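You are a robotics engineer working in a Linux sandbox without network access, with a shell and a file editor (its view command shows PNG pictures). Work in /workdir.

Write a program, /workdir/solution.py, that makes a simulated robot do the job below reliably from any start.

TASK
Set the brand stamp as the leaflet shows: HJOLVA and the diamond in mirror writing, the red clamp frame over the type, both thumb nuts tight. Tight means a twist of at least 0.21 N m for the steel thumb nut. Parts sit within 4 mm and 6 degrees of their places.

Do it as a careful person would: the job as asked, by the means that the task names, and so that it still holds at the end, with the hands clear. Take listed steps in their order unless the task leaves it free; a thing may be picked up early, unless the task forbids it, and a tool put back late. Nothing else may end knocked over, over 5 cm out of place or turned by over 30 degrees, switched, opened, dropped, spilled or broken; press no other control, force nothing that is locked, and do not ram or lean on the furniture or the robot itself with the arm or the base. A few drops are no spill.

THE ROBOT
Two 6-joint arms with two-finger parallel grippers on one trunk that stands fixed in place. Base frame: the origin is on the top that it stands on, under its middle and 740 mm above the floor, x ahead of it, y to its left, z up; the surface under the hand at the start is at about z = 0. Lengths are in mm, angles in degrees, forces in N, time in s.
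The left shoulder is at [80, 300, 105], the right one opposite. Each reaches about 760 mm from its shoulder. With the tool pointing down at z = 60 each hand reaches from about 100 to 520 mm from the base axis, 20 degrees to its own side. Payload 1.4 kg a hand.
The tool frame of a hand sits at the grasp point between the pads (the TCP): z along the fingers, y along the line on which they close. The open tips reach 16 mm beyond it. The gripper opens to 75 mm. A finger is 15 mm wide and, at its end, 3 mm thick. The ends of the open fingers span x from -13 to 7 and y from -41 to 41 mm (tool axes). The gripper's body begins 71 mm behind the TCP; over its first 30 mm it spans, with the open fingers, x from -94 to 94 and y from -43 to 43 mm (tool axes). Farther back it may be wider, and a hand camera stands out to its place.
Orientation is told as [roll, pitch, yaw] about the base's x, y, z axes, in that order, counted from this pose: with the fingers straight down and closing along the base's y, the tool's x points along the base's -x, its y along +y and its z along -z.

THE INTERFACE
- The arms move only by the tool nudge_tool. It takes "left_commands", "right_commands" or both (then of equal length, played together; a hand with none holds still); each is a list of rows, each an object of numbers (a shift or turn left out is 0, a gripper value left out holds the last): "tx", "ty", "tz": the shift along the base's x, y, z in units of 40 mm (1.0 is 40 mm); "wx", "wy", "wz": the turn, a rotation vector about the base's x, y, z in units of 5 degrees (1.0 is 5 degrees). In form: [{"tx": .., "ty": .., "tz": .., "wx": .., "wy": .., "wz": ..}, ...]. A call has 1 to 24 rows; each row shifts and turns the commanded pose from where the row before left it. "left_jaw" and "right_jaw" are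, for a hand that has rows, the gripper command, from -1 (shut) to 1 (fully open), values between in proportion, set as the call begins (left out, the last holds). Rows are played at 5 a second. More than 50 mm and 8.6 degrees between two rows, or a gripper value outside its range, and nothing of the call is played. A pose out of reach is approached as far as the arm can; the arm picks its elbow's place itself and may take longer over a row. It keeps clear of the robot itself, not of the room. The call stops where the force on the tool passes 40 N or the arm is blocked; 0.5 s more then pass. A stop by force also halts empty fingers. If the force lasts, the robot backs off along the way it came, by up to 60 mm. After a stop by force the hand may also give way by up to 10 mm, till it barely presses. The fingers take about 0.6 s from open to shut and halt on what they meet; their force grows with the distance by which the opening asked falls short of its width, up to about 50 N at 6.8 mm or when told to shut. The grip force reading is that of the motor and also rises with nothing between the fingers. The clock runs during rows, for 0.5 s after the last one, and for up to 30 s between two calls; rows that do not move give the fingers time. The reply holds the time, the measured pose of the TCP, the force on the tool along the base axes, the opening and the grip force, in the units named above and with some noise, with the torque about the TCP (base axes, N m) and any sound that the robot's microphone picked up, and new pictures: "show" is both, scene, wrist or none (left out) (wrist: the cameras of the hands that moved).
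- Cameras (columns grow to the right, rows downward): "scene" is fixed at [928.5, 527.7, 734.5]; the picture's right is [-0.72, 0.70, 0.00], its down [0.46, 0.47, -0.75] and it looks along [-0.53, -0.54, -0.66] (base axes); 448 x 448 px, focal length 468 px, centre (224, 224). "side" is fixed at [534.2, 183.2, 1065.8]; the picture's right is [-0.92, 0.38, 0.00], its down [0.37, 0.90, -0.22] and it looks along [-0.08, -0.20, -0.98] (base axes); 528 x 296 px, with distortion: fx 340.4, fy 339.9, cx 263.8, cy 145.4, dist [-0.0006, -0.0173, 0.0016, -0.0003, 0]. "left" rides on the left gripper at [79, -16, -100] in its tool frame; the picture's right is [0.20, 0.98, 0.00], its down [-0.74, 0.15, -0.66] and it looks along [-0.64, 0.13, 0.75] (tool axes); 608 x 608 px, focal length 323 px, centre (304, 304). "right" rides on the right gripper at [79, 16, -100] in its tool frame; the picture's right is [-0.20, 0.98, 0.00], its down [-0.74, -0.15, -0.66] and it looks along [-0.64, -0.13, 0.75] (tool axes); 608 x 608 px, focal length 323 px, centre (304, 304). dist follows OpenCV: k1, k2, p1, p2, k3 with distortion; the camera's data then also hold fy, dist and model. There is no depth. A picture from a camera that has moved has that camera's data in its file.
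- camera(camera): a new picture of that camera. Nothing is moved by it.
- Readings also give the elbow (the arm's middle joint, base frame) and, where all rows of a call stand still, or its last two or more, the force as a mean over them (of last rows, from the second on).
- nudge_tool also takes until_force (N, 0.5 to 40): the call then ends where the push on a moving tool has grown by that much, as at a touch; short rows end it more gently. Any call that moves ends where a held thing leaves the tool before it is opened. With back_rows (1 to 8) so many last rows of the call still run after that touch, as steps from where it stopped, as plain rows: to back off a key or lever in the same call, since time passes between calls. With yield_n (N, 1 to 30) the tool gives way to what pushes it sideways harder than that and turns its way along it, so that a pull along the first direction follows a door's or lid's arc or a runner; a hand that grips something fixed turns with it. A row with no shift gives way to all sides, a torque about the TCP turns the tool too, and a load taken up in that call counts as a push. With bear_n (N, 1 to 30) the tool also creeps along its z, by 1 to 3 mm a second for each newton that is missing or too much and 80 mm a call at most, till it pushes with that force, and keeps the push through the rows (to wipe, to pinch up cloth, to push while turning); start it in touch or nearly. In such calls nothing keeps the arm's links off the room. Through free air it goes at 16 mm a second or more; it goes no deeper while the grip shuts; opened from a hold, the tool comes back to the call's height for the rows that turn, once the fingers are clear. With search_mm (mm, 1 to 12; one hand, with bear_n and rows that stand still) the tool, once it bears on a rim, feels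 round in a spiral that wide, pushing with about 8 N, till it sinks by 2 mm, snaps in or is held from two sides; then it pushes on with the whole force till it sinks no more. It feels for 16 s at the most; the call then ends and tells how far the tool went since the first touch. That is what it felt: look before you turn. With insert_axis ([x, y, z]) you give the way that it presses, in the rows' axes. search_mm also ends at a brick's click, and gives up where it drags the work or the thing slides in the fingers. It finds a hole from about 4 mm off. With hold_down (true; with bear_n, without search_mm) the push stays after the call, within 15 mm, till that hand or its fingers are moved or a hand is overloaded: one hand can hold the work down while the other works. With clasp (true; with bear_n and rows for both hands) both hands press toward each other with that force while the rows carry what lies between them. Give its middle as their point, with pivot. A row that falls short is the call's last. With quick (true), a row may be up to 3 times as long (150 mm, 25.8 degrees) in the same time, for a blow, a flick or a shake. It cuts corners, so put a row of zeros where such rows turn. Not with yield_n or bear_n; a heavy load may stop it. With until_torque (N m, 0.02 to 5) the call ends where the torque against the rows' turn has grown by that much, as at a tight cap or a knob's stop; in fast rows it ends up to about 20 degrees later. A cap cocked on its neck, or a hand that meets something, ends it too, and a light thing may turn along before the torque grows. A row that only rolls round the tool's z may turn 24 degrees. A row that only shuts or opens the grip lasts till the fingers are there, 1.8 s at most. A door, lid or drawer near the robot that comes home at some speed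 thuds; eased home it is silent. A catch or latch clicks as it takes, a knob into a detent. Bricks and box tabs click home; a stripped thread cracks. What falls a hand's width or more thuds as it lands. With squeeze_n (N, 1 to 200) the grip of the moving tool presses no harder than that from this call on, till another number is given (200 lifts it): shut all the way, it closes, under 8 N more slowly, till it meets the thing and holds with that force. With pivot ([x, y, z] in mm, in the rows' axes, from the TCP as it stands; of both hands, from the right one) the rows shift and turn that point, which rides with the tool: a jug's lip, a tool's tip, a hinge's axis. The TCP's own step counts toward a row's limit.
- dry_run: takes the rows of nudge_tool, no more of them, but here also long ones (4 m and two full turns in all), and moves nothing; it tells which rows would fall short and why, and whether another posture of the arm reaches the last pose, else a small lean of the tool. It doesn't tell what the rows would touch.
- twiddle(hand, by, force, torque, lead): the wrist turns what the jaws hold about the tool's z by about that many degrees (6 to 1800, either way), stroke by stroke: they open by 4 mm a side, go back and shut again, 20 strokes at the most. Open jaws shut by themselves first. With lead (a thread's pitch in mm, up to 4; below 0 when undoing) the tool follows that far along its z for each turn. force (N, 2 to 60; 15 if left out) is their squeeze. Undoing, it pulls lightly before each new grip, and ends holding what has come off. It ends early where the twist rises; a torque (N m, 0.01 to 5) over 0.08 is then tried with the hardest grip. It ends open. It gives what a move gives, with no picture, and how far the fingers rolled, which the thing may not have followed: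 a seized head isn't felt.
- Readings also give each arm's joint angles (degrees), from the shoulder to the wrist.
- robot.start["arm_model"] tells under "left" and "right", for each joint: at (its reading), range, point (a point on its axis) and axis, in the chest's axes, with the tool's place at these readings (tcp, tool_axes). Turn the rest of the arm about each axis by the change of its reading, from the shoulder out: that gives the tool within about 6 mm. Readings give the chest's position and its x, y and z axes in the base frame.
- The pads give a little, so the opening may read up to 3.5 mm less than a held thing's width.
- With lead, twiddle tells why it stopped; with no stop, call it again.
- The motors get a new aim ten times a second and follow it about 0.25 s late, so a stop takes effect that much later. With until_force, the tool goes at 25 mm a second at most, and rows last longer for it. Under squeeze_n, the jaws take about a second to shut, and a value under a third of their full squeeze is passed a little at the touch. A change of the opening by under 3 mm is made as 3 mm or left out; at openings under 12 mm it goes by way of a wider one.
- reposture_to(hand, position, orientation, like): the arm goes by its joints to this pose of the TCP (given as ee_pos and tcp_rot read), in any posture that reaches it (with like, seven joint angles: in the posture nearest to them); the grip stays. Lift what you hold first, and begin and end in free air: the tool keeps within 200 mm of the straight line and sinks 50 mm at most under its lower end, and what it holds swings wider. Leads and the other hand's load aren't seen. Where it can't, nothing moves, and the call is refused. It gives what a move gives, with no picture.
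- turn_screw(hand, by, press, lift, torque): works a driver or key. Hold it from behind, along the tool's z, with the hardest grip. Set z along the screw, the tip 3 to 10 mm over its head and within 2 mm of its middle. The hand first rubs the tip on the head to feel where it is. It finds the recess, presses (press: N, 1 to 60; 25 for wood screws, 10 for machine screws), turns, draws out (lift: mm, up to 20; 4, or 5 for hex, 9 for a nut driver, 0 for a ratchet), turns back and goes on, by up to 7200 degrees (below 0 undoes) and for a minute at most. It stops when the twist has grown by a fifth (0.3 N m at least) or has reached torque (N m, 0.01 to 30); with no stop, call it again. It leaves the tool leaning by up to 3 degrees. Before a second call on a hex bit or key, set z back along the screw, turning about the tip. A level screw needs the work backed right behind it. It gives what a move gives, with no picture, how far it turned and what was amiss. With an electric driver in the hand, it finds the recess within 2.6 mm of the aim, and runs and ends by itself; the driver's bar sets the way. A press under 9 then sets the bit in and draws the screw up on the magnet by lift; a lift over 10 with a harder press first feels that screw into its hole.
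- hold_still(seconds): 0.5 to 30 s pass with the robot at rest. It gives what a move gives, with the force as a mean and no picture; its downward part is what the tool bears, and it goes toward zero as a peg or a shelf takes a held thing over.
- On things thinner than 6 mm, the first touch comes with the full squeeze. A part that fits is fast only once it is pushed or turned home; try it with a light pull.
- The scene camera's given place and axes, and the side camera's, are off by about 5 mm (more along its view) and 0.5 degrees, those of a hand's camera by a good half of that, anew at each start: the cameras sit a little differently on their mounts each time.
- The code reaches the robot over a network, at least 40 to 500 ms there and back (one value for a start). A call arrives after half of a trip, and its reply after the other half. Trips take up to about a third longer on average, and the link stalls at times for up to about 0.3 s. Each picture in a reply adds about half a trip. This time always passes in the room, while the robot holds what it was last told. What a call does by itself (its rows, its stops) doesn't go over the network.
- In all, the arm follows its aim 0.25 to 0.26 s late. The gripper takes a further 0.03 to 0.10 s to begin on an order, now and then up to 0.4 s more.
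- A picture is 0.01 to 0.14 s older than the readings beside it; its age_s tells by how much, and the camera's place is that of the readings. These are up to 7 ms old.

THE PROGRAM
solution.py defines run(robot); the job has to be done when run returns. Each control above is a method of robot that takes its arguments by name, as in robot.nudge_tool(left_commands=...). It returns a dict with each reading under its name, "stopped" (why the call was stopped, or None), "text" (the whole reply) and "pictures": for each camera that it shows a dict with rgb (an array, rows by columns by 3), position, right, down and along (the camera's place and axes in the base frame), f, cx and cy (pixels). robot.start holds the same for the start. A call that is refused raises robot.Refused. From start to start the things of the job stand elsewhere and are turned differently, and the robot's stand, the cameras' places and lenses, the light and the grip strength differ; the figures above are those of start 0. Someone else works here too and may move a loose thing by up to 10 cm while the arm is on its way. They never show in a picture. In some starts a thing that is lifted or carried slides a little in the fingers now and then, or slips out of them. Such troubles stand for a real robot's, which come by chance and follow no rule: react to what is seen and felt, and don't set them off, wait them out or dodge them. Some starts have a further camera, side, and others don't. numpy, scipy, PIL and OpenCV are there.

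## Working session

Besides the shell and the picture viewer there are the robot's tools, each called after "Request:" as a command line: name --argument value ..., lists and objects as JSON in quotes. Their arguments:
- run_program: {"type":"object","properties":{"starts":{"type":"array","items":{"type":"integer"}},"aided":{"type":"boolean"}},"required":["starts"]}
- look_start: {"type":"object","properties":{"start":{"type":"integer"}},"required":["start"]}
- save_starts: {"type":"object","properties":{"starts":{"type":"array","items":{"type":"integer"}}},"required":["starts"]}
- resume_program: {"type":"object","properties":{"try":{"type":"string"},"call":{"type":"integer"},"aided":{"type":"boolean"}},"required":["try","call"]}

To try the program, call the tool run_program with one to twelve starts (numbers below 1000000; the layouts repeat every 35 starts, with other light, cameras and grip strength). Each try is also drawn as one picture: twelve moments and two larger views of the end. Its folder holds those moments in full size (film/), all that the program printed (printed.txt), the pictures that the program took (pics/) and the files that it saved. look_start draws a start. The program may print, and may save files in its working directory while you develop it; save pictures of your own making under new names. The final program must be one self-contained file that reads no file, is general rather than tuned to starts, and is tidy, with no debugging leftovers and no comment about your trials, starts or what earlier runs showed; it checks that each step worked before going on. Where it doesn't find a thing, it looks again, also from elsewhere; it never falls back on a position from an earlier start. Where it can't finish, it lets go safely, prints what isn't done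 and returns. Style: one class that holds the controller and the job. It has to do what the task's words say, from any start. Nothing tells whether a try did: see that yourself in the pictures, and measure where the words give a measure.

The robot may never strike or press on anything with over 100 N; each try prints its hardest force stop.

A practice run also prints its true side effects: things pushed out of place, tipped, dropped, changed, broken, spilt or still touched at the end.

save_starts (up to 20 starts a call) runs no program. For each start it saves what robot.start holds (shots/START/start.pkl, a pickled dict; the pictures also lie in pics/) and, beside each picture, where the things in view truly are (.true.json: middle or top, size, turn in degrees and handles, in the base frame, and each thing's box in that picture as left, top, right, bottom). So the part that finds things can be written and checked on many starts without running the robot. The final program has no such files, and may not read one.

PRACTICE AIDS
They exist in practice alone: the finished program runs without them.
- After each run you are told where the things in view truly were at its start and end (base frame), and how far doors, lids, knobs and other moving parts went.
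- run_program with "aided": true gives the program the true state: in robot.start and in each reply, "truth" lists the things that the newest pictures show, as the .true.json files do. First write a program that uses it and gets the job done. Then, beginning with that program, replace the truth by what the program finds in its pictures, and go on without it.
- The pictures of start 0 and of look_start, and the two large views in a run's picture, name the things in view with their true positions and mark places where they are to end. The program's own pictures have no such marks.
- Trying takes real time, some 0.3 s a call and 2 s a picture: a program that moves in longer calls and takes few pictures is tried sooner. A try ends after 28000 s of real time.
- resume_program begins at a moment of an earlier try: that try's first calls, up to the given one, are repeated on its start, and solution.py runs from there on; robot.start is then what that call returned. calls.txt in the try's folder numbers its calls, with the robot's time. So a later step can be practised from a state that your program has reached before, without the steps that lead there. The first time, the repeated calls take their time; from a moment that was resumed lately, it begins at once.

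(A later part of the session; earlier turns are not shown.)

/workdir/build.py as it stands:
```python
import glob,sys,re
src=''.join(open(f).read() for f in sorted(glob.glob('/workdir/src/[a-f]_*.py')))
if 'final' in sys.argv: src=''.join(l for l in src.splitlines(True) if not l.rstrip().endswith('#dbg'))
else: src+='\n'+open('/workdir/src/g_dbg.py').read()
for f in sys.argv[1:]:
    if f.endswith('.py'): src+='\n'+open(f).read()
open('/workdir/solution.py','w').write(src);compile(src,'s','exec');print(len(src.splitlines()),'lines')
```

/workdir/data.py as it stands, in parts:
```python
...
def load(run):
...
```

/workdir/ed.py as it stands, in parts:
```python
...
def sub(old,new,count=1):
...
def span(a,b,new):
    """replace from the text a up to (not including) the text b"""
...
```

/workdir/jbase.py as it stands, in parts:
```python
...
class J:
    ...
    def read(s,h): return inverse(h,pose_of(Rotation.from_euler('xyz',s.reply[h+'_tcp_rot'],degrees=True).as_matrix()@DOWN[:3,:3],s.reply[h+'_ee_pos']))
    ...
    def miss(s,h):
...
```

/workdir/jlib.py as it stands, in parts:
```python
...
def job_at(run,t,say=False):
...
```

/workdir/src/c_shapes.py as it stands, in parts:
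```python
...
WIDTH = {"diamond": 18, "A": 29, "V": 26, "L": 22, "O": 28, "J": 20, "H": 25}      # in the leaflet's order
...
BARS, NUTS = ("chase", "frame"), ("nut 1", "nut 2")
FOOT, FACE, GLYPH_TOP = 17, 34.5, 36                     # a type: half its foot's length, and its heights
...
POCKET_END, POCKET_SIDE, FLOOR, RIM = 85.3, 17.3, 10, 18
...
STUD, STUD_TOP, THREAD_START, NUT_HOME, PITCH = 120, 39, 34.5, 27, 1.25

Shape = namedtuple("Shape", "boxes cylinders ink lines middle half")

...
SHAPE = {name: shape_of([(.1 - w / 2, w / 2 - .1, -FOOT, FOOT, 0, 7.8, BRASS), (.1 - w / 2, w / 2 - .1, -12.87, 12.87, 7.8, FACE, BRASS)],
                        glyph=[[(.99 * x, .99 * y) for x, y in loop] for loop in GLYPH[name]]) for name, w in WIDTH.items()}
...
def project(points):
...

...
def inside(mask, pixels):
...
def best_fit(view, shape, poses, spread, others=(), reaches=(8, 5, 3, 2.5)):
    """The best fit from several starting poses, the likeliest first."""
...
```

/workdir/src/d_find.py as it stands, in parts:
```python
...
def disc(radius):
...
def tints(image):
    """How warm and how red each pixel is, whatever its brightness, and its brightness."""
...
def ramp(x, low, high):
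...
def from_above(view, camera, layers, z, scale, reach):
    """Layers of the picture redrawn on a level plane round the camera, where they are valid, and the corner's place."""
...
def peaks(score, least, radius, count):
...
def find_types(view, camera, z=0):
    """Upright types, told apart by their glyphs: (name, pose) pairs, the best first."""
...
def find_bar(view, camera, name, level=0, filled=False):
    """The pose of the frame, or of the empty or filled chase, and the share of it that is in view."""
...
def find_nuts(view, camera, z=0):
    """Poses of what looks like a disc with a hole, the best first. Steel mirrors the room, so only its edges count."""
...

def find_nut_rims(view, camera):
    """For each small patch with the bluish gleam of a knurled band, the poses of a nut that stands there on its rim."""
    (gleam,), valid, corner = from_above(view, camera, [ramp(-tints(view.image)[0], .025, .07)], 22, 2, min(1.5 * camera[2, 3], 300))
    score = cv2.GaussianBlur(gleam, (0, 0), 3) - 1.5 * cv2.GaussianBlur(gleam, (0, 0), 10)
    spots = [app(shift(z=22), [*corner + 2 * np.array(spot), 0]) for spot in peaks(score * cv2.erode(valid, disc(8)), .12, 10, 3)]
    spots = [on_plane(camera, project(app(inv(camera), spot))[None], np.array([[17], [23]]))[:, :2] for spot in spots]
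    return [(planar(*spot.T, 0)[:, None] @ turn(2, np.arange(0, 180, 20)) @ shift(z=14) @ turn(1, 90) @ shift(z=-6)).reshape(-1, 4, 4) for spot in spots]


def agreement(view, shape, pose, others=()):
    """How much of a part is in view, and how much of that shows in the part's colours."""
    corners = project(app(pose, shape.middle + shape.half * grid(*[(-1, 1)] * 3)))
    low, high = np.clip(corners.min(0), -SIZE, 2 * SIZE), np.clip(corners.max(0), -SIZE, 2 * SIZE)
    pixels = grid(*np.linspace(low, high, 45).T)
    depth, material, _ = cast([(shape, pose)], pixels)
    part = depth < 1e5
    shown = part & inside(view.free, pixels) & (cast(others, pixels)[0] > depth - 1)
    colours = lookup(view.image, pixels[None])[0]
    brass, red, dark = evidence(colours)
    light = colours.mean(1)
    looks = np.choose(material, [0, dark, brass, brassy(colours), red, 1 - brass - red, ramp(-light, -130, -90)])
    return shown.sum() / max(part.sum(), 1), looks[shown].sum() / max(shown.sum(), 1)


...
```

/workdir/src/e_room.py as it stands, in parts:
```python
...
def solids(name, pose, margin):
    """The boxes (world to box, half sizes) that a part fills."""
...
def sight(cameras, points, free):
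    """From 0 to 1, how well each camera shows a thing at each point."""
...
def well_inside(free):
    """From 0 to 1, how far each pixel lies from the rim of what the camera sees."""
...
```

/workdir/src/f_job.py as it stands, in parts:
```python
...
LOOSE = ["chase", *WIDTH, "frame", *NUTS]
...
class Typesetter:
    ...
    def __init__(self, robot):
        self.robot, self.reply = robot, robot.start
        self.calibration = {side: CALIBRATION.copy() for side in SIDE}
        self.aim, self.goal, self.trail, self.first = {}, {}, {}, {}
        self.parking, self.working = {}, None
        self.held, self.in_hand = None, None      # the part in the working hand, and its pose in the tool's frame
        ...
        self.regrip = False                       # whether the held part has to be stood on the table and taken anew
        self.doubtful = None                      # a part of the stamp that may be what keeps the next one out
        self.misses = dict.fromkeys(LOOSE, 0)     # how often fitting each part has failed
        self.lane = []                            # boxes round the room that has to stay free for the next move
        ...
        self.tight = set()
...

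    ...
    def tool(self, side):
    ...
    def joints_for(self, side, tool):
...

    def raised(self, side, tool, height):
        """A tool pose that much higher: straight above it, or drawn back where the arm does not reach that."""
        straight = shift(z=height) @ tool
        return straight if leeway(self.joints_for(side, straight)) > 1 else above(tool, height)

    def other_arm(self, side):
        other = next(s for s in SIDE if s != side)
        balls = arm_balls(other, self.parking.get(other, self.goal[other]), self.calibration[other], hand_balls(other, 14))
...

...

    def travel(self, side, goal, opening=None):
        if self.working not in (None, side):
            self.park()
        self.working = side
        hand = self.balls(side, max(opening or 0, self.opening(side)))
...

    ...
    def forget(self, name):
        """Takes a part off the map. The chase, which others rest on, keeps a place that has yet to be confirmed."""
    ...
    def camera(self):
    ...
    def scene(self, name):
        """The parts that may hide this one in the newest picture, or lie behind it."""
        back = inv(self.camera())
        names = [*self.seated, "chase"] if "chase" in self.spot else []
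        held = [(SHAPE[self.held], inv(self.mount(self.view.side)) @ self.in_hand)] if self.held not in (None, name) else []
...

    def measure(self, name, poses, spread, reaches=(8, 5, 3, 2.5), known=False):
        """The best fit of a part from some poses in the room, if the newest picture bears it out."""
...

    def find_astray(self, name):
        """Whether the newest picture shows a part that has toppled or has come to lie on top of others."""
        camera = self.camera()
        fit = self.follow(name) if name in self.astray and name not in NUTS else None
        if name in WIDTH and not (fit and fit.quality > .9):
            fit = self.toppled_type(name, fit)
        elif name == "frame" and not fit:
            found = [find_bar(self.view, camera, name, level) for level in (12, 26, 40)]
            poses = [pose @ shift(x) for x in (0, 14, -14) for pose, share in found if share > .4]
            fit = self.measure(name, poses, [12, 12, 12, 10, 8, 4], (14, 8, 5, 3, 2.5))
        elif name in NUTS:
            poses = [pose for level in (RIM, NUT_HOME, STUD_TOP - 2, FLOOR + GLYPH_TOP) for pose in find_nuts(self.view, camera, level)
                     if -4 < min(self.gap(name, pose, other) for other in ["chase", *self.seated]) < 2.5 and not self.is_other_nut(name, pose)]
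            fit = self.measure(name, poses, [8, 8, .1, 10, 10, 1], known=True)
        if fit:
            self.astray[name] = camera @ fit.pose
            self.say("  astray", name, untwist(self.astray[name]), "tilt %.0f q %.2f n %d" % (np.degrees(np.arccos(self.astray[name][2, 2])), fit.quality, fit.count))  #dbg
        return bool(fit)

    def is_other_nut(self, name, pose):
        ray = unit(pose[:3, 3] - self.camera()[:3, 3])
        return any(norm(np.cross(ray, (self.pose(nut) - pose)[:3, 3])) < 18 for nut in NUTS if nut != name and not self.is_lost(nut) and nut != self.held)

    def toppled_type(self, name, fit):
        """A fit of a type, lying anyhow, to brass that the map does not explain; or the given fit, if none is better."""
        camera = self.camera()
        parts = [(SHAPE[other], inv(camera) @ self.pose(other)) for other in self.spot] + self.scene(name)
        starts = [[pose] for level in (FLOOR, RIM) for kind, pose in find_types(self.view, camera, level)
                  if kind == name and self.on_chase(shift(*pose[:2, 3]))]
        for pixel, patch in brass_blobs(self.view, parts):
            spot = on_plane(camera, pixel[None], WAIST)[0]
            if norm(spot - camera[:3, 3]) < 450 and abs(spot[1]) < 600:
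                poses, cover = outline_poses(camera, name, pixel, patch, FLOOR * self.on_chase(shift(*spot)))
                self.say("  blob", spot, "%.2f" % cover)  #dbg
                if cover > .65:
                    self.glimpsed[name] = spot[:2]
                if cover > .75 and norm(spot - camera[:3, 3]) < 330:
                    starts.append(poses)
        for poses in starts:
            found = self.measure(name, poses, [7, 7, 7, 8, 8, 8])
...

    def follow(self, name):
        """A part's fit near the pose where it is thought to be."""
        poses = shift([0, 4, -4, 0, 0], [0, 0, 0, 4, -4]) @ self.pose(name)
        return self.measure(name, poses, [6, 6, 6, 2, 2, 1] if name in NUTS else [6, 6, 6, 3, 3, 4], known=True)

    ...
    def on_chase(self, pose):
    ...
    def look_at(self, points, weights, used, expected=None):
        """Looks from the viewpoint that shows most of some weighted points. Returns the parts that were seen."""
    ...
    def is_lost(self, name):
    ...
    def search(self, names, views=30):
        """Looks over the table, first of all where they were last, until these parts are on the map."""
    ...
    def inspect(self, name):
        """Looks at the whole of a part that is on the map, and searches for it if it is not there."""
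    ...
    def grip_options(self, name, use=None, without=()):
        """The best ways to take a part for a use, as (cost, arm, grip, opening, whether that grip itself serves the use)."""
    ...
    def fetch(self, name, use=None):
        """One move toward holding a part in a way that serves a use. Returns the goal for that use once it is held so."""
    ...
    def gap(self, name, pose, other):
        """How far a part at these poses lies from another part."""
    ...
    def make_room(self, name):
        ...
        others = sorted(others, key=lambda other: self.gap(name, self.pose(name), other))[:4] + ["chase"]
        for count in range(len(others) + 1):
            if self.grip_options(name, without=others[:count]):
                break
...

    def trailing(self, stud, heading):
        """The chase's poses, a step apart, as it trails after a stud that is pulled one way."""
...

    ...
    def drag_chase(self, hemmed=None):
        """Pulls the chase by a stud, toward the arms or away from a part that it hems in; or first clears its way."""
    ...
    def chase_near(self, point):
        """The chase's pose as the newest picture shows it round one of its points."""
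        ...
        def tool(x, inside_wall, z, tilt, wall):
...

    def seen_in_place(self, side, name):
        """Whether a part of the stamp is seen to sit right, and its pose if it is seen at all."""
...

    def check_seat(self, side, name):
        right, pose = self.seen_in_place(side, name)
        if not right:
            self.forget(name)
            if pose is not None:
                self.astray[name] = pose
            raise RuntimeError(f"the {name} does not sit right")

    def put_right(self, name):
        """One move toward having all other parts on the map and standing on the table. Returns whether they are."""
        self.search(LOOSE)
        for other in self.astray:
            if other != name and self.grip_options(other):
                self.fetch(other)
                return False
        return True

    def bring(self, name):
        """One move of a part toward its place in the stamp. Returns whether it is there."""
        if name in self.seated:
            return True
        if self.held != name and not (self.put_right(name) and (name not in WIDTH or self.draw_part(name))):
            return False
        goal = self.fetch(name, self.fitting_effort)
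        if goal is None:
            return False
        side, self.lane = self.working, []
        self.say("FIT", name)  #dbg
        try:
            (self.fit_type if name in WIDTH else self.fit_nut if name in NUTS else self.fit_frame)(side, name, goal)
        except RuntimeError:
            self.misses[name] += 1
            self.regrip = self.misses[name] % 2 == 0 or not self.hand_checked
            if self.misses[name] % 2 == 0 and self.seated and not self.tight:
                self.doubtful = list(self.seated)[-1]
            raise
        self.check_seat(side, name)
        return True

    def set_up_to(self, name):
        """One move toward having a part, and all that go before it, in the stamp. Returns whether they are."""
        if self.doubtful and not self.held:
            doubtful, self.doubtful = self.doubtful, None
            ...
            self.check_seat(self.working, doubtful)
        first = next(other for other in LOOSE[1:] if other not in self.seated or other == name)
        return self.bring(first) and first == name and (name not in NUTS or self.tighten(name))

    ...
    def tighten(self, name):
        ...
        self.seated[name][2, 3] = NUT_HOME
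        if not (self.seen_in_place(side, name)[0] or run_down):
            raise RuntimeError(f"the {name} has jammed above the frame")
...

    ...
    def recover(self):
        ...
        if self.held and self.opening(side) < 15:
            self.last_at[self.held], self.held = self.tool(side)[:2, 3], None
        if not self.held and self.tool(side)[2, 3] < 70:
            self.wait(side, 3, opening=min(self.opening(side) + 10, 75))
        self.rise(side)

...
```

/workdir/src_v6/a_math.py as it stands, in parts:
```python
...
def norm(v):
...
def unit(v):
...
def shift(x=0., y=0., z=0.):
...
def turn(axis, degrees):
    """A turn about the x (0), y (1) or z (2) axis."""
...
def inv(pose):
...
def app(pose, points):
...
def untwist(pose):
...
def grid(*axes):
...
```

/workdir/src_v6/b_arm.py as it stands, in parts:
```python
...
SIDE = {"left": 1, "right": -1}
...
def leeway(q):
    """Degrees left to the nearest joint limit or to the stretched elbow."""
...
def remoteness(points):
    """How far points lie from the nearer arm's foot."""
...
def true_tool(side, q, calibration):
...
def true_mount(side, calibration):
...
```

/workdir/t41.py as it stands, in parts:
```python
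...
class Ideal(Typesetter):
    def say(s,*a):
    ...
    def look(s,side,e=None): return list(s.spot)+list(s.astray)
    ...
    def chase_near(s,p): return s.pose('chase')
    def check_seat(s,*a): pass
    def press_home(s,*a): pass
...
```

```bash
cd /workdir && export OMP_NUM_THREADS=1 OPENBLAS_NUM_THREADS=1 && cat > t73.py <<'E'
exec(open('/workdir/jlib.py').read())
import time
def test(run,t0,t1,P,step=1):
    for n,f in list(enumerate(sorted(glob.glob('runs/%s/v*.pkl'%run)),1))[::step]:
        d=pickle.load(open(f,'rb'))
        if not t0<d['t']<t1: continue
        j=job_at(run,d['t']);cam=j.camera();T=time.time();o=[]
        for poses in find_nut_rims(j.view,cam):
            if j.on_chase(poses[0]): o.append('c');continue
            fit=best_fit(j.view,SHAPE['nut 1'],[inv(cam)@p for p in poses],[2,7,7,12,2,1],j.scene('nut 1'))
            if fit:
                p=cam@fit.pose;o.append('%s ax%.0f q%.2f n%d a%.2f'%(app(p,[0,0,6]).round(),np.degrees(np.arctan2(p[1,2],p[0,2]))%180,fit.quality,fit.count,agreement(j.view,SHAPE['nut 1'],fit.pose)[1]))
        vis=''
        if P is not None:
            s=app(inv(cam),P);vis='vis %d'%norm(s) if s[2]>0 and inside(j.view.free,project(s)) else ''
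        if o or vis: print('%.0f'%d['t'],vis,o,'%.1fs'%(time.time()-T))
test('025_start33',2170,2400,(303,-111,14));test('025_start30',710,1370,(221,-91,14))
E
python3 t73.py
```

```text
2176 vis 298 ['c', 'c', 'c'] 0.0s
2184 vis 258 ['[  94. -322.   15.] ax133 q0.50 n44 a1.00', 'c', '[ 302. -110.   14.] ax178 q1.00 n33 a1.00'] 0.2s
2194 vis 278 ['[ 324. -102.   14.] ax32 q0.37 n41 a0.97', 'c', '[ 304. -109.   13.] ax180 q0.91 n47 a1.00'] 0.4s
2200 vis 234 ['[ 303. -110.   12.] ax179 q1.00 n41 a1.00', 'c', 'c'] 0.1s
2208 vis 230 ['c', 'c', '[ 302. -111.   14.] ax178 q0.98 n46 a0.99'] 0.0s
2216 vis 346 ['[ 369. -117.   14.] ax60 q0.27 n51 a0.75', '[ 302. -113.   14.] ax1 q1.00 n17 a1.00'] 0.4s
2225 vis 468 ['[ 86. 224.  14.] ax146 q0.12 n34 a1.00'] 0.1s
2238  ['c', 'c', 'c'] 0.0s
2248  ['[ 95. 333.  14.] ax160 q0.29 n52 a0.99', '[ 92. 380.  14.] ax13 q0.43 n53 a0.99'] 0.3s
2267  ['[40. 66. 14.] ax176 q0.71 n28 a1.00', '[ 200. -346.   13.] ax21 q0.46 n48 a1.00', '[  78. -214.   14.] ax175 q0.50 n48 a1.00'] 0.5s
2276  ['[-4. 44. 14.] ax96 q0.48 n52 a0.97', '[ 76. 212.  14.] ax7 q0.50 n48 a1.00', '[ 27. 210.  14.] ax1 q0.36 n28 a0.98'] 0.4s
2285  ['c', 'c'] 0.0s
2293  ['[  91. -331.   14.] ax2 q0.39 n49 a1.00', '[  16. -383.   14.] ax130 q0.47 n36 a0.99', '[  93. -378.   13.] ax179 q0.76 n33 a1.00'] 0.4s
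2304  ['[339. 145.  14.] ax90 q0.73 n11 a0.80', 'c', 'c'] 0.2s
2332 vis 478 ['[ 727. -447.   14.] ax101 q1.00 n17 a1.00', '[ 639. -516.   14.] ax38 q0.28 n54 a1.00'] 0.2s
2360 vis 345 ['[324. -89.  14.] ax2 q0.35 n37 a0.80', 'c', 'c'] 0.2s
2367 vis 258 ['[ 302. -111.   14.] ax175 q1.00 n35 a0.99', 'c'] 0.0s
722 vis 262 ['[221. -91.  14.] ax63 q1.00 n14 a1.00', 'c', 'c'] 0.1s
728  ['c', 'c', 'c'] 0.0s
735  ['c', 'c', 'c'] 0.0s
763  ['[318. -82.  15.] ax106 q0.46 n52 a0.60'] 0.1s
771  ['[315. -77.  14.] ax71 q0.50 n20 a0.74'] 0.1s
789 vis 251 ['[221. -91.  13.] ax57 q0.91 n53 a1.00', '[123. -15.  13.] ax177 q0.73 n52 a0.90', '[198.  80.  14.] ax94 q0.66 n50 a0.69'] 0.4s
807  ['[311. -23.  14.] ax36 q0.73 n26 a0.77', 'c', 'c'] 0.1s
818  ['[328.   5.  14.] ax142 q0.53 n17 a0.62', '[365. -56.  14.] ax124 q0.21 n24 a1.00', '[398. -77.  15.] ax59 q0.08 n52 a1.00'] 0.5s
823  ['[365. -55.  14.] ax118 q0.19 n26 a1.00'] 0.2s
838  ['c', 'c', 'c'] 0.0s
869  ['c', 'c', 'c'] 0.0s
882  ['[672. 197.  13.] ax8 q0.50 n44 a0.45'] 0.1s
887  ['c'] 0.0s
915 vis 324 ['[221. -93.  13.] ax54 q0.92 n52 a1.00', '[308. -18.  13.] ax106 q0.69 n52 a0.64', 'c'] 0.3s
928  ['[376. -59.  14.] ax142 q0.24 n21 a1.00', '[318.  16.  13.] ax1 q0.65 n31 a0.27'] 0.3s
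933  ['[370. -61.  14.] ax143 q0.32 n41 a1.00'] 0.2s
947  ['c', 'c', 'c'] 0.0s
977  ['c', 'c', 'c'] 0.0s
984  ['[374. -23.  15.] ax176 q0.23 n47 a0.99', '[217.  79.  14.] ax105 q0.88 n17 a0.67'] 0.3s
988  ['[218.  79.  14.] ax104 q0.82 n17 a0.58'] 0.1s
1010 vis 219 ['[223. -91.  13.] ax61 q1.00 n44 a1.00', 'c', '[28. 34. 14.] ax46 q1.00 n17 a1.00'] 0.1s
1018 vis 275 ['[223. -91.  13.] ax59 q0.98 n43 a1.00', 'c', 'c'] 0.0s
1024 vis 172 ['[222. -91.  14.] ax59 q1.00 n20 a1.00', '[227. -30.  15.] ax99 q0.44 n43 a0.71'] 0.2s
1028 vis 145 ['[218. -90.  12.] ax52 q0.61 n31 a1.00', '[166. -28.  13.] ax91 q0.55 n11 a0.54', '[209. -28.  14.] ax88 q0.62 n24 a0.87'] 0.5s
1046  ['c', 'c', '[ 286. -140.   14.] ax20 q0.00 n13 a0.84'] 0.1s
1062 vis 281 ['[222. -91.  14.] ax58 q0.97 n40 a0.99', 'c', '[141.  -2.  14.] ax103 q0.76 n46 a0.51'] 0.2s
1068 vis 250 ['[389. -63.  14.] ax66 q0.33 n46 a1.00', '[ 267. -127.   13.] ax125 q0.56 n45 a0.46', '[229. -97.  12.] ax39 q0.75 n28 a0.98'] 0.5s
1072 vis 225 ['[ 270. -123.   14.] ax93 q0.41 n46 a0.32'] 0.1s
1086  ['c', 'c', 'c'] 0.0s
1122  ['c', 'c', 'c'] 0.0s
1135  ['[551. 407.  11.] ax44 q0.67 n46 a0.57'] 0.2s
1139  ['[552. 408.  12.] ax46 q0.62 n47 a0.52'] 0.1s
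1164 vis 273 ['[393. -19.  14.] ax46 q0.56 n16 a0.96', '[328.  79.  14.] ax30 q0.53 n45 a0.59', 'c'] 0.4s
1179  ['c', 'c', '[321. 280.  13.] ax14 q0.84 n38 a0.48'] 0.2s
1184  ['c', 'c', 'c'] 0.0s
1219  ['[381. -25.  15.] ax172 q0.33 n52 a1.00', '[289. 157.  14.] ax1 q0.48 n48 a0.49', '[329. 296.  13.] ax40 q0.66 n44 a0.65'] 0.5s
1225  ['[293. 171.  14.] ax24 q0.61 n46 a0.69'] 0.2s
1230  ['[293. 166.  15.] ax51 q0.67 n45 a0.48'] 0.2s
1243  ['c', 'c', 'c'] 0.0s
1273  ['c', 'c', 'c'] 0.0s
1283  ['[  78. -196.   14.] ax45 q0.19 n53 a1.00', '[119. -12.  12.] ax173 q0.74 n53 a0.90', '[59. 10. 14.] ax80 q0.24 n17 a1.00'] 0.5s
1287 vis 133 ['[111. -12.  11.] ax177 q0.62 n52 a0.86', '[207. -91.  14.] ax17 q0.39 n57 a0.99'] 0.3s
1309  ['c', 'c', 'c'] 0.0s
1316  ['c', 'c', 'c'] 0.0s
1323 vis 238 ['[222. -91.  13.] ax59 q0.95 n58 a0.99', '[387. -29.  14.] ax159 q0.25 n52 a1.00', 'c'] 0.3s
1329 vis 257 ['[224. -93.  14.] ax60 q0.81 n31 a0.99', '[374. -23.  14.] ax32 q0.29 n55 a0.99'] 0.3s
1340 vis 210 ['c'] 0.0s
1346 vis 182 ['[392. -46.  16.] ax114 q0.34 n47 a0.98'] 0.2s
1361  ['c', 'c', 'c'] 0.0s
```

```bash
cd /workdir && cat > p19.py <<'E'
from ed import *
span('''def find_nut_rims(view, camera):''','''def agreement(''','''def find_nut_rims(view, camera):
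    """For each small patch with the bluish gleam of a knurled band, the poses of a nut that stands there on its rim."""
    (gleam,), valid, corner = from_above(view, camera, [ramp(-tints(view.image)[0], .025, .07)], 20, 2, min(1.5 * camera[2, 3], 300))
    score = (cv2.GaussianBlur(gleam, (0, 0), 3) - 1.5 * cv2.GaussianBlur(gleam, (0, 0), 10)) * cv2.erode(valid, disc(8))
    on_rim = turn(2, np.arange(0, 180, 15)) @ shift(z=14) @ turn(1, 90) @ shift(z=-6)
    return [shift(*corner + 2 * np.array(spot)) @ on_rim for spot in peaks(score, .1, 10, 7)]


''')
span('''    def find_astray(self, name):''','''    def toppled_type(''','''    def find_astray(self, name):
        """Whether the newest picture shows a part that has toppled or has come to lie on top of others."""
        camera = self.camera()
        fit = self.follow(name) if name in self.astray and (name not in NUTS or self.astray[name][2, 2] < .5) else None
        if name in WIDTH and not (fit and fit.quality > .9):
            fit = self.toppled_type(name, fit)
        elif name == "frame" and not fit:
            found = [find_bar(self.view, camera, name, level) for level in (12, 26, 40)]
            poses = [pose @ shift(x) for x in (0, 14, -14) for pose, share in found if share > .4]
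            fit = self.measure(name, poses, [12, 12, 12, 10, 8, 4], (14, 8, 5, 3, 2.5))
        elif name in NUTS and not fit:
            fit = self.perched_nut(name) or self.nut_on_rim(name)
        if fit:
            self.astray[name] = camera @ fit.pose
            self.say("  astray", name, untwist(self.astray[name]), "tilt %.0f q %.2f n %d" % (np.degrees(np.arccos(self.astray[name][2, 2])), fit.quality, fit.count))  #dbg
        return bool(fit)

    def is_other_nut(self, name, pose):
        ray = unit(pose[:3, 3] - self.camera()[:3, 3])
        others = [nut for nut in NUTS if nut not in (name, self.held) and not self.is_lost(nut)]
        return any(norm(np.cross(ray, (self.pose(nut) - pose)[:3, 3])) < 18 for nut in others)

    def perched_nut(self, name):
        """A fit of a nut that rests on the chase or on a part in it."""
        poses = [pose for level in (RIM, NUT_HOME, STUD_TOP - 2, FLOOR + GLYPH_TOP) for pose in find_nuts(self.view, self.camera(), level)
                 if -4 < min(self.gap(name, pose, other) for other in ["chase", *self.seated]) < 2.5 and not self.is_other_nut(name, pose)]
        return self.measure(name, poses, [8, 8, .1, 10, 10, 1], known=True)

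    def nut_on_rim(self, name):
        """A fit of a nut that stands on its rim. The face toward the nearer arm is taken for its top."""
        for poses in find_nut_rims(self.view, self.camera()):
            if not self.on_chase(poses[0]) and not self.is_other_nut(name, poses[0]):
                fit = self.measure(name, poses, [2, 7, 7, 12, 2, 1])
                if fit and fit.quality > .88 and fit.count >= 30:
                    bottom, top = remoteness(app(self.camera() @ fit.pose, [(0, 0, 0), (0, 0, 12)]))
                    return fit if top < bottom else fit._replace(pose=fit.pose @ shift(z=12) @ turn(0, 180))
        return None

''')
sub('''        return self.measure(name, poses, [6, 6, 6, 2, 2, 1] if name in NUTS else [6, 6, 6, 3, 3, 4], known=True)''',
    '''        return self.measure(name, poses, [6, 6, 6, 2, 2, 1] if name in NUTS else [6, 6, 6, 3, 3, 4], known=True)''')
sub('''        names = [*self.seated, "chase"] if "chase" in self.spot else []''','''        names = [*self.seated, *self.astray, "chase"] if "chase" in self.spot else []''')
span('''        for count in range(len(others) + 1):
            if self.grip_options(name, without''','''    def trailing(''','''        count = next((n for n in range(len(others) + 1) if self.grip_options(name, without=others[:n])), None)
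        for other in ["chase"] if count is None else reversed(others[:count]):
            if other == "chase" and "frame" not in self.seated and self.gap(name, self.pose(name), other) < 80:
                return self.drag_chase(name)
            if other != "chase" and self.grip_options(other):
                self.lane = solids(name, self.pose(name), 110)
                return self.fetch(other)
        if count != 0:
            raise RuntimeError(f"the fingers cannot get at the {name}")
        return None

''')
span('''    def check_seat(self, side, name):''','''    def bring(''','''    def check_seat(self, side, name):
        """Makes sure that a part sits right. If it does not, those that came after it have to come out again, too."""
        right, pose = self.seen_in_place(side, name)
        if right:
            return
        for other in [other for other in LOOSE[LOOSE.index(name):] if other in self.seated]:
            place = pose if other == name else self.pose(other)
            self.forget(other)
            if place is not None:
                self.astray[other] = place
        raise RuntimeError(f"the {name} does not sit right")

    def check_row(self):
        """Makes sure that no part has been knocked out of the stamp, by reading its glyphs."""
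        unread, used = list(self.seated), []
        self.inspect("chase")
        for attempt in range(3):
            if attempt:
                self.look_at(np.array([self.pose(name)[:3, 3] for name in unread]), np.ones(len(unread)), used)
            read = [name for name, pose in find_types(self.view, self.camera(), FLOOR)
                    if name in unread and norm((pose - self.pose(name))[:2, 3]) < 6]
            unread = [name for name in unread if name not in read]
            self.say("ROW", unread)  #dbg
            if not set(unread) & set(WIDTH):
                break
        for name in unread:
            self.check_seat(self.working, name)

    def caught_by_stud(self, name):
        """Whether a nut has fallen onto a free stud. The thread holds it there, so it counts as put on."""
        pose = inv(self.pose("chase")) @ self.pose(name)
        stud = STUD * np.sign(pose[0, 3])
        if pose[2, 2] < .98 or norm(pose[:2, 3] - [stud, 0]) > 8 or any(self.stud[nut] == stud for nut in NUTS if nut in self.seated):
            return False
        self.forget(name)
        self.seated[name], self.stud = shift(stud, 0, THREAD_START), {nut: stud if nut == name else -stud for nut in NUTS}
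        return True

    def put_right(self, name):
        """One move toward having all other parts on the map and standing on the table. Returns whether they are."""
        self.search(LOOSE)
        for other in [other for other in reversed(LOOSE) if other in self.astray]:
            if other in NUTS and "frame" in self.seated and self.caught_by_stud(other):
                return False
            if other != name and self.grip_options(other):
                self.fetch(other)
                return False
        return True

''')
sub('''            if self.misses[name] % 2 == 0 and self.seated and not self.tight:
                self.doubtful = list(self.seated)[-1]
            raise
        self.check_seat(side, name)
        return True
''','''            self.row_checked &= self.misses[name] % 2 == 1
            raise
        self.row_checked &= name != "frame"
        self.check_seat(side, name)
        return True
''')
span('''        if self.doubtful and not self.held:''','''        first = next(''','''        if not (self.row_checked or self.held or set(self.seated) & set(NUTS)):
            self.check_row()
            self.row_checked = True
''')
sub('''        self.doubtful = None                      # a part of the stamp that may be what keeps the next one out
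''','''        self.row_checked = True                   # whether nothing has cast doubt on the stamp since it was looked over
''')
sub('''            self.last_at[self.held], self.held = self.tool(side)[:2, 3], None
''','''            self.last_at[self.held], self.held = self.tool(side)[:2, 3], None
            self.row_checked = not self.seated
''')
E
python3 p19.py && python3 build.py && cat > t74.py <<'E'
# how often the glyph finder reads the whole row
exec(open('/workdir/jlib.py').read())
for run in sys.argv[1:]:
    o=[]
    for n,f in list(enumerate(sorted(glob.glob('runs/%s/v*.pkl'%run)),1)):
        d=pickle.load(open(f,'rb'))
        if len(d['seated'])<5 or d['held']: continue
        cam=true_tool(d['side'],d['joints'],d['cal'][d['side']])@true_mount(d['side'],d['cal'][d['side']]);free=np.unpackbits(d['free']).reshape(608,608)>0
        P=np.array([app(d['poses']['chase']@p,[0,0,36]) for k,p in d['seated'].items() if k in WIDTH])
        s=sight(cam,P,well_inside(free))
        if s.min()<.6: continue
        j=job_at(run,d['t']);g=find_types(j.view,j.camera(),FLOOR)
        e={k:min([norm((p-j.pose(k))[:2,3]) for kk,p in g if kk==k],default=99) for k in j.seated if k in WIDTH}
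        o.append('%.0f%s:%s|%.1f'%(d['t'],'F'*('frame' in j.seated),','.join(k for k,v in e.items() if v>=6),max([v for v in e.values() if v<6],default=0)))
    print(run,' '.join(o),flush=True)
E
export OMP_NUM_THREADS=1 OPENBLAS_NUM_THREADS=1; python3 t74.py $(ls runs | grep -E "^02[26]_")
```

```text
2418 lines
022_start16 
022_start18 
022_start19 
022_start20 
022_start21 
022_start22 
022_start23 
022_start24 
022_start25 
022_start28 
022_start29 710F:O|2.3
022_start32 
026_start35 
026_start36 
026_start37 
026_start38 
026_start39 
026_start40 580:L,O,J|1.6 789F:V,O|2.9
026_start42 628F:L,O|2.0
026_start43 
026_start51 
026_start53 
026_start58 
026_start67 
```

```bash
cd /workdir && cat > t74.py <<'E'
# how often seated types are confirmed by their edges
exec(open('/workdir/jlib.py').read())
R=[]
for run in sys.argv[1:]:
    o=[]
    for n,f in list(enumerate(sorted(glob.glob('runs/%s/v*.pkl'%run)),1)):
        d=pickle.load(open(f,'rb'))
        if len(d['seated'])<6 or d['held']: continue
        cam=true_tool(d['side'],d['joints'],d['cal'][d['side']])@true_mount(d['side'],d['cal'][d['side']]);free=np.unpackbits(d['free']).reshape(608,608)>0
        names=[k for k in d['seated'] if k in WIDTH]
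        P=np.array([app(d['poses']['chase']@d['seated'][k],[0,0,36]) for k in names])
        s=sight(cam,P,well_inside(free))
        if s.max()<.6: continue
        j=job_at(run,d['t'])
        for k,w,p in zip(names,s,P):
            if w<.6: continue
            fit=j.follow(k);ok=0
            if fit:
                pose=j.camera()@fit.pose;place=j.chase_near(j.seated[k][:3,3])@j.seated[k];miss=untwist(inv(place)@pose);ray=unit(SHAPE[k].middle-app(inv(place),j.camera()[:3,3]))
                miss[:3]-=ray*np.clip(miss[2]/ray[2],-1.5,5);ok=1+np.all(np.abs(miss)<[9,3.5,2.5,5,5,5])
            R.append((norm(p-cam[:3,3]),ok,'frame' in j.seated))
            if ok<2: o.append('%.0f %s d%.0f %s'%(d['t'],k,R[-1][0],miss.round(0) if fit else '-'))
    print(run,' | '.join(o),flush=True)
R=np.array(R,float)
for a,b in ((0,150),(150,200),(200,250),(250,300),(300,500)):
    for F in (0,1):
        m=(R[:,0]>=a)&(R[:,0]<b)&(R[:,2]==F);print(a,b,F,m.sum(),[(R[m,1]==k).sum() for k in range(3)])
E
export OMP_NUM_THREADS=1 OPENBLAS_NUM_THREADS=1; python3 t74.py $(ls runs | grep -E "^02[26]_")
```

```text
022_start16 
022_start18 
022_start19 
022_start20 
022_start21 
022_start22 
022_start23 
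022_start24 
022_start25 
022_start28 
022_start29 653 L d226 [-0. -4.  1. -2.  1.  0.]
022_start32 
026_start35 
026_start36 
026_start37 
026_start38 
026_start39 
026_start40 
026_start42 
026_start43 
026_start51 
026_start53 
026_start58 
026_start67 
0 150 0 42 [np.int64(0), np.int64(0), np.int64(42)]
0 150 1 128 [np.int64(0), np.int64(0), np.int64(128)]
150 200 0 21 [np.int64(0), np.int64(0), np.int64(21)]
150 200 1 149 [np.int64(0), np.int64(0), np.int64(149)]
200 250 0 5 [np.int64(0), np.int64(1), np.int64(4)]
200 250 1 39 [np.int64(0), np.int64(0), np.int64(39)]
250 300 0 7 [np.int64(0), np.int64(0), np.int64(7)]
250 300 1 15 [np.int64(0), np.int64(0), np.int64(15)]
300 500 0 2 [np.int64(0), np.int64(0), np.int64(2)]
300 500 1 1 [np.int64(0), np.int64(0), np.int64(1)]
```

```bash
cd /workdir && cat > p20.py <<'E'
from ed import *
span('''    def seen_in_place(self, side, name):''','''    def caught_by_stud(''','''    def sits_right(self, name, pose):
        """Whether a part of the stamp, at the pose that the newest picture shows, is in its place."""
        place = self.chase_near(self.seated[name][:3, 3]) @ self.seated[name]
        miss = untwist(inv(place) @ pose)
        ray = unit(SHAPE[name].middle - app(inv(place), self.camera()[:3, 3]))
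        self.say("  seat", name, miss, "ray %.1f" % (miss[:3] @ ray))  #dbg
        miss[:3] -= ray * np.clip(miss[2] / ray[2], -1.5, 5)
        right = np.all(np.abs(miss) < [9 if name in WIDTH else 3.5, 3.5, 2.5, 5, 5, 5])
        if right and name in WIDTH:
            self.seated[name][0, 3] += miss[0] * self.seated[name][0, 0]
        return right

    def misplaced(self, names):
        """Those of some parts of the stamp that are not seen to sit right, each with its pose if it is seen at all."""
        self.look(self.working)
        doubts, used = dict.fromkeys(names), [(self.working, self.view.joints)]
        while True:
            for name in list(doubts):
                if fit := self.follow(name):
                    doubts[name] = self.camera() @ fit.pose
                    if self.sits_right(name, doubts[name]):
                        del doubts[name]
            if not doubts or len(used) > 2 + len(names) // 3:
                return doubts
            points = np.vstack([app(self.pose(name), SHAPE[name].middle + SHAPE[name].half * CUBE) for name in list(doubts)[:3]])
            self.look_at(points, np.ones(len(points)), used)

    def check_seats(self, names):
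        """Makes sure that parts sit right. Where one does not, those that came after it have to come out again, too."""
        doubts = self.misplaced(names)
        self.in_doubt = False
        if not doubts:
            return
        first = min(doubts, key=LOOSE.index)
        for name in [name for name in LOOSE[LOOSE.index(first):] if name in self.seated]:
            pose = doubts.get(name, self.pose(name))
            self.forget(name)
            if pose is not None:
                self.astray[name] = pose
        raise RuntimeError(f"the {first} does not sit right")

''')
sub('''            self.row_checked &= self.misses[name] % 2 == 1
            raise
        self.row_checked &= name != "frame"
        self.check_seat(side, name)
        return True
''','''            self.in_doubt |= self.misses[name] % 2 == 0
            raise
        self.in_doubt = True
        self.check_seats(list(self.seated) if name == "frame" else [name])
        return True
''')
span('''        if not (self.row_checked or self.held''','''        first = next(other''','''        if self.in_doubt and self.seated and not self.held and not set(self.seated) & set(NUTS):
            self.inspect("chase")
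            self.check_seats(list(self.seated))
''')
sub('''        self.row_checked = True                   # whether nothing has cast doubt on the stamp since it was looked over
''','''        self.in_doubt = False                     # whether the parts in the stamp have to be looked over
''')
sub('''            self.last_at[self.held], self.held = self.tool(side)[:2, 3], None
            self.row_checked = not self.seated
''','''            self.last_at[self.held], self.held, self.in_doubt = self.tool(side)[:2, 3], None, True
''')
sub('''        if not (self.seen_in_place(side, name)[0] or run_down):''','''        if self.misplaced([name]) and not run_down:''')
sub('''shape.middle + shape.half * grid(*[(-1, 1)] * 3)))''','''shape.middle + shape.half * CUBE))''')
sub('''Shape = namedtuple(''','''CUBE = grid(*[(-1, 1)] * 3)
Shape = namedtuple(''')
E
python3 p20.py && python3 build.py && sed -i 's/def check_seat(s,\*a): pass/def check_seats(s,*a): s.in_doubt=False/' t41.py && export OMP_NUM_THREADS=1 OPENBLAS_NUM_THREADS=1 && (timeout 560 python3 t41.py "[18,23,32,0,3,16]" > o1.txt 2>&1 & timeout 560 python3 t41.py "[1,2,4,5,6,7,8,9]" > o2.txt 2>&1; wait; cut -c1-220 o1.txt o2.txt)
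```

```text
2409 lines
The stamp is set.
18 d:r(4.4) A:r(9.3)> A:r(4.8) V:r(22.4)> V:r(4.0) L:l(7.3) O:r(7.1) J:r(9.7)> J:r(4.0) H:r(32.6)> H:r(4.5) f:r(5.6) n1:l(9.3) [r30 104] n2:r(3.4) [r10 176] 7s
The stamp is set.
23 d:r(4.7) A:l(11.2)> A:r(4.8) f:l(26.8) 
   RAKE V left [640.5 132.2   4.9   6.8  -1.5 154.9] [575.5  -7.3] 40> V:r(24.7)> V:r(4.3) L:r(8.8)> L:r(4.3) O:r(4.3) J:r(4.0) H:r(4.3) f:l(58.5)> f:l(33.3) 
   RAKE nut 1 left [678.7 -25.4   4.9   5.5  -2.8 124.9] [624.6 -63.3] 40> f:r(4.6) n1:r(9.7) [r38 88] n2:r(2.9) [r10 176] 17s
Traceback (most recent call last):
  File "/workdir/t41.py", line 45, in <module>
    try: j.set_stamp()
         ~~~~~~~~~~~^^
  File "<string>", line 2361, in set_stamp
  File "<string>", line 2348, in assemble
  File "<string>", line 2324, in persist
  File "<string>", line 2207, in set_up_to
  File "<string>", line 2183, in bring
  File "<string>", line 1947, in draw_part
  File "<string>", line 1201, in approach
  File "<string>", line 1192, in travel
  File "<string>", line 872, in route
  File "<string>", line 870, in clear
  File "<string>", line 861, in path_clearance
ValueError: cannot convert float NaN to integer
32 d:r(7.7) A:r(8.8)> A:r(4.4) V:l(10.1)> V:r(4.3) L:l(9.9)> L:r(4.1) f:l(31.3) 
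   RAKE O left [712.7 106.9   4.9   5.9  -2.4 134.9] [588.2 -17.6] 40 8s
The stamp is set.
0 
   DRAG 11.4 right [ 388.  -106.4    0.     0.     0.   -10. ] 20 ['diamond', 'H'] d:r(1.4)> 
   DRAG 9.4 right [ 388.  -106.4    0.     0.     0.   -10. ] 20 ['H'] H:r(1.0)> 
   DRAG 7.4 right [ 388.  -106.4    0.     0.     0.   -10. ] 20 [] d:r(3.7) A:l(9.6) V:l(11.0)> V:r(4.6) L:r(9.7)> L:r(3.9) O:l(14.2)> O:r(4.3) J:r(10.0)> J:r(5.2) H:r(4.8) f:r(5.2) n1:r(4.4) [r30 128] n2:r(6.9) [r10 17
The stamp is set.
3 
   DRAG 13.6 right [371.1 124.7   0.    0.    0.  -24.5] 38 ['frame', 'nut 1'] f:l(1.4)> 
   DRAG 11.6 right [371.1 124.7   0.    0.    0.  -24.5] 38 ['nut 1'] n1:l(1.9)> 
   DRAG 9.6 right [371.1 124.7   0.    0.    0.  -24.5] 38 [] d:l(4.3) A:r(8.5)> A:l(4.0) V:r(10.3)> V:l(4.2) L:l(5.4) O:r(9.8)> O:l(3.8) J:l(8.9)> J:l(3.8) H:r(9.5)> H:l(3.7) f:l(4.2) n1:l(2.9) [l10 176] n2:l(3.8) [l30 
The stamp is set.
16 d:r(4.9) A:r(5.3) V:l(9.9)> V:l(4.8) L:l(10.4)> L:r(6.7) O:l(20.5)> O:l(4.7) J:r(7.9) H:l(4.9) f:l(4.6) n1:l(5.4) [l10 176] n2:r(3.9) [r10 176] 6s
The stamp is set.
1 d:r(7.4) A:r(9.7)> A:l(4.9) V:l(9.7)> V:l(5.1) L:l(6.4) O:l(5.1) J:r(11.8)> J:l(6.0) H:l(4.7) f:l(6.1) n1:l(2.9) [l10 176] n2:r(3.4) [r10 176] 7s
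The stamp is set.
2 d:r(6.6) A:r(11.3)> A:l(7.0) V:l(10.0) L:r(10.9)> L:r(5.1) O:r(5.9) J:r(4.1) H:l(6.2) f:l(6.1) n1:l(2.9) [l10 176] n2:r(3.5) [r10 176] 6s
The stamp is set.
4 d:r(5.8) A:r(8.8)> A:l(4.4) V:l(9.4)> V:l(4.2) L:r(9.7)> L:r(4.4) O:l(4.6) J:l(10.2)> J:l(4.8) H:l(11.6)> H:l(4.5) f:l(4.3) n1:l(3.0) [l10 176] n2:r(3.4) [r10 176] 8s
The stamp is set.
5 d:l(7.3) A:r(8.5) V:l(5.3) L:l(8.7) O:l(5.3) J:r(11.1)> J:l(5.9) H:l(4.8) f:l(5.7) n1:l(3.4) [l10 176] n2:l(3.4) [r20 144] 6s
The stamp is set.
6 d:r(8.7) A:r(6.2) V:l(10.1)> V:l(5.0) L:r(6.6) O:l(5.2) J:r(5.3) H:l(5.6) f:l(5.5) n1:l(3.0) [l10 176] n2:r(3.5) [r10 176] 5s
The stamp is set.
7 d:l(5.1) A:l(5.2) V:l(10.4)> V:l(4.7) L:l(6.7) O:l(5.3) J:r(10.6)> J:l(5.8) H:l(5.7) f:l(5.0) n1:l(3.0) [l10 176] n2:l(4.0) [l10 176] 7s
The stamp is set.
8 d:r(3.9) A:r(3.2) V:l(5.6) L:r(9.2)> L:l(4.3) O:l(5.8) J:r(4.8) H:l(4.2) f:l(4.0) n1:l(3.0) [l0 176] n2:r(5.4) [r0 176] 5s
The stamp is set.
9 d:r(4.5) A:r(9.7)> A:l(5.0) V:l(6.1) L:r(7.0) O:r(6.0) J:r(10.3)> J:l(5.8) H:l(10.4)> H:l(5.1) f:l(7.5) n1:l(2.9) [l10 176] n2:r(3.6) [r10 176] 7s
```

```bash
cd /workdir && cat > p21.py <<'E'
from ed import *
span('''    def raised(self, side, tool, height):''','''    def other_arm(''','''    def raised(self, side, tool, height):
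        """A tool pose that much higher: straight above it, or drawn back as far as the arm needs to reach it."""
        back = unit([60, 300 * SIDE[side]] - tool[:2, 3]) * height
        ways = shift(*np.outer(back, [0, .3, .6, .9, 1.2]), height) @ tool
        return ways[np.minimum(leeway(self.joints_for(side, ways)), 2).argmax()]

''')
sub('''    def travel(self, side, goal, opening=None):
        if self.working''','''    def travel(self, side, goal, opening=None):
        if leeway(goal) < -2:
            raise RuntimeError(f"the {side} arm does not reach that far")
        if self.working''')
E
python3 p21.py && python3 build.py && export OMP_NUM_THREADS=1 OPENBLAS_NUM_THREADS=1 && (timeout 560 python3 t41.py "[32,23]+list(range(10,22))" > o1.txt 2>&1 & timeout 560 python3 t41.py "[22]+list(range(24,32))+[33,34]" > o2.txt 2>&1; wait; grep -h -v "stamp is set" o1.txt o2.txt | cut -c1-200)
```

```text
2412 lines
32 d:r(7.7) A:r(8.8)> A:r(4.4) V:l(10.1)> V:r(4.3) L:l(9.9)> L:r(4.1) f:l(31.3) 
   RAKE O left [712.7 106.9   4.9   5.9  -2.4 134.9] [588.2 -17.6] 40> O:r(8.4) J:r(4.6) H:r(12.2)> H:r(3.7) f:l(48.9) 
   RAKE nut 1 left [738.5 232.    4.9   6.3  -2.  144.9] [612.3  51.8] 40 
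   RAKE nut 1 left [654.8  84.5   4.9   5.7  -2.6 129.9] [570.6  13.7] 40> f:r(4.9) n1:r(8.4) [r38 120] n2:r(5.8) [r10 176] 15s
23 d:r(4.7) A:l(11.2)> A:r(4.8) f:l(26.8) 
   RAKE V left [640.5 132.2   4.9   6.8  -1.5 154.9] [575.5  -7.3] 40> V:r(24.7)> V:r(4.3) L:r(8.8)> L:r(4.3) O:r(4.3) J:r(4.0) H:r(4.3) f:l(58.5)> f:l(33.3) 
   RAKE nut 1 left [678.7 -25.4   4.9   5.5  -2.8 124.9] [624.6 -63.3] 40> f:r(4.6) n1:r(9.7) [r38 88] n2:r(2.9) [r10 176] 17s
10 d:l(13.9)> d:l(3.1) A:l(9.2)> A:l(3.1) V:r(8.8)> V:l(3.8) L:l(14.5)> L:l(3.7) O:r(8.9)> O:l(3.6) J:l(9.2)> J:l(4.3) H:l(3.9) f:l(4.2) n1:l(2.9) [l10 176] n2:r(5.7) [l20 152] 9s
11 d:r(4.5) A:r(4.4) V:l(7.0) L:r(11.0)> L:r(5.9) O:l(6.7) J:l(7.4) H:l(6.3) f:r(5.9) n1:l(6.3) [l10 176] n2:r(3.5) [r10 176] 6s
12 d:l(5.9) A:l(5.1) V:l(11.9)> V:r(5.7) L:r(5.5) O:l(5.7) J:l(6.2) H:l(11.0)> H:r(4.1) f:r(5.5) n1:l(3.8) [l20 136] n2:l(2.9) [l10 176] 6s
13 d:r(7.8) A:r(5.0) V:l(10.0) L:l(9.9)> L:l(5.2) O:l(4.4) J:l(8.6) H:l(5.2) f:l(5.0) n1:l(3.0) [l10 176] n2:l(3.6) [r10 176] 6s
14 d:l(7.5) A:l(11.1)> A:l(6.9) V:l(11.6)> V:l(6.2) L:l(5.9) O:l(5.3) J:r(10.5)> J:l(5.7) H:l(8.2) f:l(6.1) n1:l(5.3) [l30 120] n2:l(4.6) [l10 176] 7s
15 d:l(7.3) A:l(6.6) V:l(10.7)> V:l(4.8) L:l(4.8) O:l(4.7) J:l(5.5) H:l(14.9)> H:r(4.7) f:l(5.9) n1:l(4.8) [l20 144] n2:l(2.9) [l10 176] 6s
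16 d:r(4.9) A:r(5.3) V:l(9.9)> V:l(4.8) L:l(10.4)> L:r(6.7) O:l(20.5)> O:l(4.7) J:r(7.9) H:l(4.9) f:l(4.6) n1:l(5.4) [l10 176] n2:r(3.9) [r10 176] 6s
17 d:l(5.0) A:r(9.9)> A:l(4.8) V:l(6.7) L:r(14.8)> L:l(5.3) O:l(5.5) J:r(5.8) H:r(5.8) f:l(5.4) n1:l(3.0) [l10 176] n2:r(5.8) [r10 176] 7s
18 d:r(4.4) A:r(9.3)> A:r(4.8) V:r(22.4)> V:r(4.0) L:l(7.3) O:r(7.1) J:r(9.7)> J:r(4.0) H:r(32.6)> H:r(4.5) f:r(5.6) n1:l(9.3) [r30 104] n2:r(3.4) [r10 176] 7s
19 d:r(9.1) A:r(11.9)> A:l(4.8) V:l(10.7)> V:l(4.4) L:r(10.4)> L:r(5.4) O:l(5.0) J:r(6.1) H:l(5.2) f:l(4.8) n1:l(3.0) [l10 176] n2:l(3.1) [r10 176] 6s
20 d:r(6.4) A:r(9.5)> A:l(4.7) V:l(5.2) L:l(7.5) O:l(4.6) J:r(5.9) H:l(6.4) f:l(6.6) n1:l(3.0) [l10 176] n2:r(3.4) [r10 176] 5s
21 d:r(5.4) A:r(7.1) V:l(8.9) L:r(8.9) O:l(5.4) J:r(9.7)> J:l(5.3) H:l(4.5) f:l(4.9) n1:l(2.8) [l10 176] n2:l(3.3) [r20 144] 5s
22 d:r(13.8)> d:l(4.6) A:l(4.0) V:l(9.7)> V:l(4.9) L:r(7.6) O:l(5.9) J:l(9.8)> J:l(4.8) H:l(10.2)> H:l(4.5) f:l(4.8) n1:l(2.8) [l10 176] n2:l(3.3) [r10 176] 8s
24 d:l(5.4) A:r(10.4)> A:l(5.7) V:l(5.5) L:l(6.3) O:l(5.1) J:r(12.2)> J:l(6.8) H:l(5.4) f:r(10.6)> f:l(5.7) n1:l(3.2) [l10 176] n2:r(9.2)> n2:l(3.8) [l20 136] 8s
25 d:r(9.6)> d:l(4.7) A:r(9.6)> A:l(5.2) V:l(9.5)> V:l(4.2) L:l(5.9) O:l(4.5) J:r(10.6)> J:l(5.2) H:l(5.0) f:l(4.6) n1:l(2.9) [l10 176] n2:r(3.7) [r20 152] 8s
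26 d:l(6.1) A:r(10.2)> A:l(4.6) V:l(3.5) L:r(11.6)> L:l(4.2) O:l(5.1) J:l(8.3) H:l(3.5) f:r(9.7)> f:l(4.3) n1:l(2.8) [l10 176] n2:r(5.8) [r30 128] 7s
27 d:r(5.8) A:r(8.7)> A:l(4.7) V:l(9.9)> V:l(4.0) L:l(5.2) O:r(10.8)> O:l(4.6) J:l(6.7) H:l(4.6) f:l(4.3) n1:l(2.8) [l10 176] n2:r(4.2) [r10 176] 7s
28 d:l(4.7) A:r(9.3)> A:l(4.9) V:l(9.8)> V:l(4.3) L:r(6.2) O:l(4.8) J:l(6.9) H:l(4.3) f:l(4.4) n1:l(3.4) [l10 176] n2:r(3.5) [r10 176] 7s
29 d:l(7.7) A:l(7.0) V:l(12.8)> V:l(6.3) L:l(6.4) O:l(14.4) J:r(6.7) H:l(12.8)> H:r(4.9) f:l(7.3) n1:l(4.0) [l20 120] n2:l(3.2) [l10 176] 6s
30 d:r(11.6) A:r(11.0) V:l(15.3)> V:r(7.5) L:r(11.5)> L:r(6.2) O:l(12.0)> O:r(5.9) J:r(10.3)> J:r(5.3) H:l(10.3)> H:r(5.0) f:r(6.6) n1:l(6.7) [l38 120] n2:r(4.2) [r20 144] 9s
31 d:r(9.6) A:r(10.8)> A:l(5.8) V:l(10.1)> V:l(4.7) L:r(10.8)> L:l(7.1) O:r(7.0) J:r(11.2)> J:r(6.7) H:l(5.9) f:l(5.3) n1:l(3.2) [l10 176] n2:l(4.7) [r20 152] 7s
33 d:r(6.8) A:l(6.0) V:l(5.4) L:r(7.9) O:l(5.2) J:r(5.5) H:l(5.6) f:l(5.2) n1:l(2.8) [l10 176] n2:r(3.6) [r10 176] 5s
34 d:r(10.6)> d:r(4.8) A:r(9.7)> A:r(5.6) V:r(13.5)> V:r(5.6) L:r(9.3)> L:r(4.1) O:r(20.7)> O:r(4.6) J:l(9.5)> J:r(4.3) H:l(10.2) f:r(6.8) n1:r(9.0) [r38 88] n2:r(3.1) [r10 176] 9s
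```

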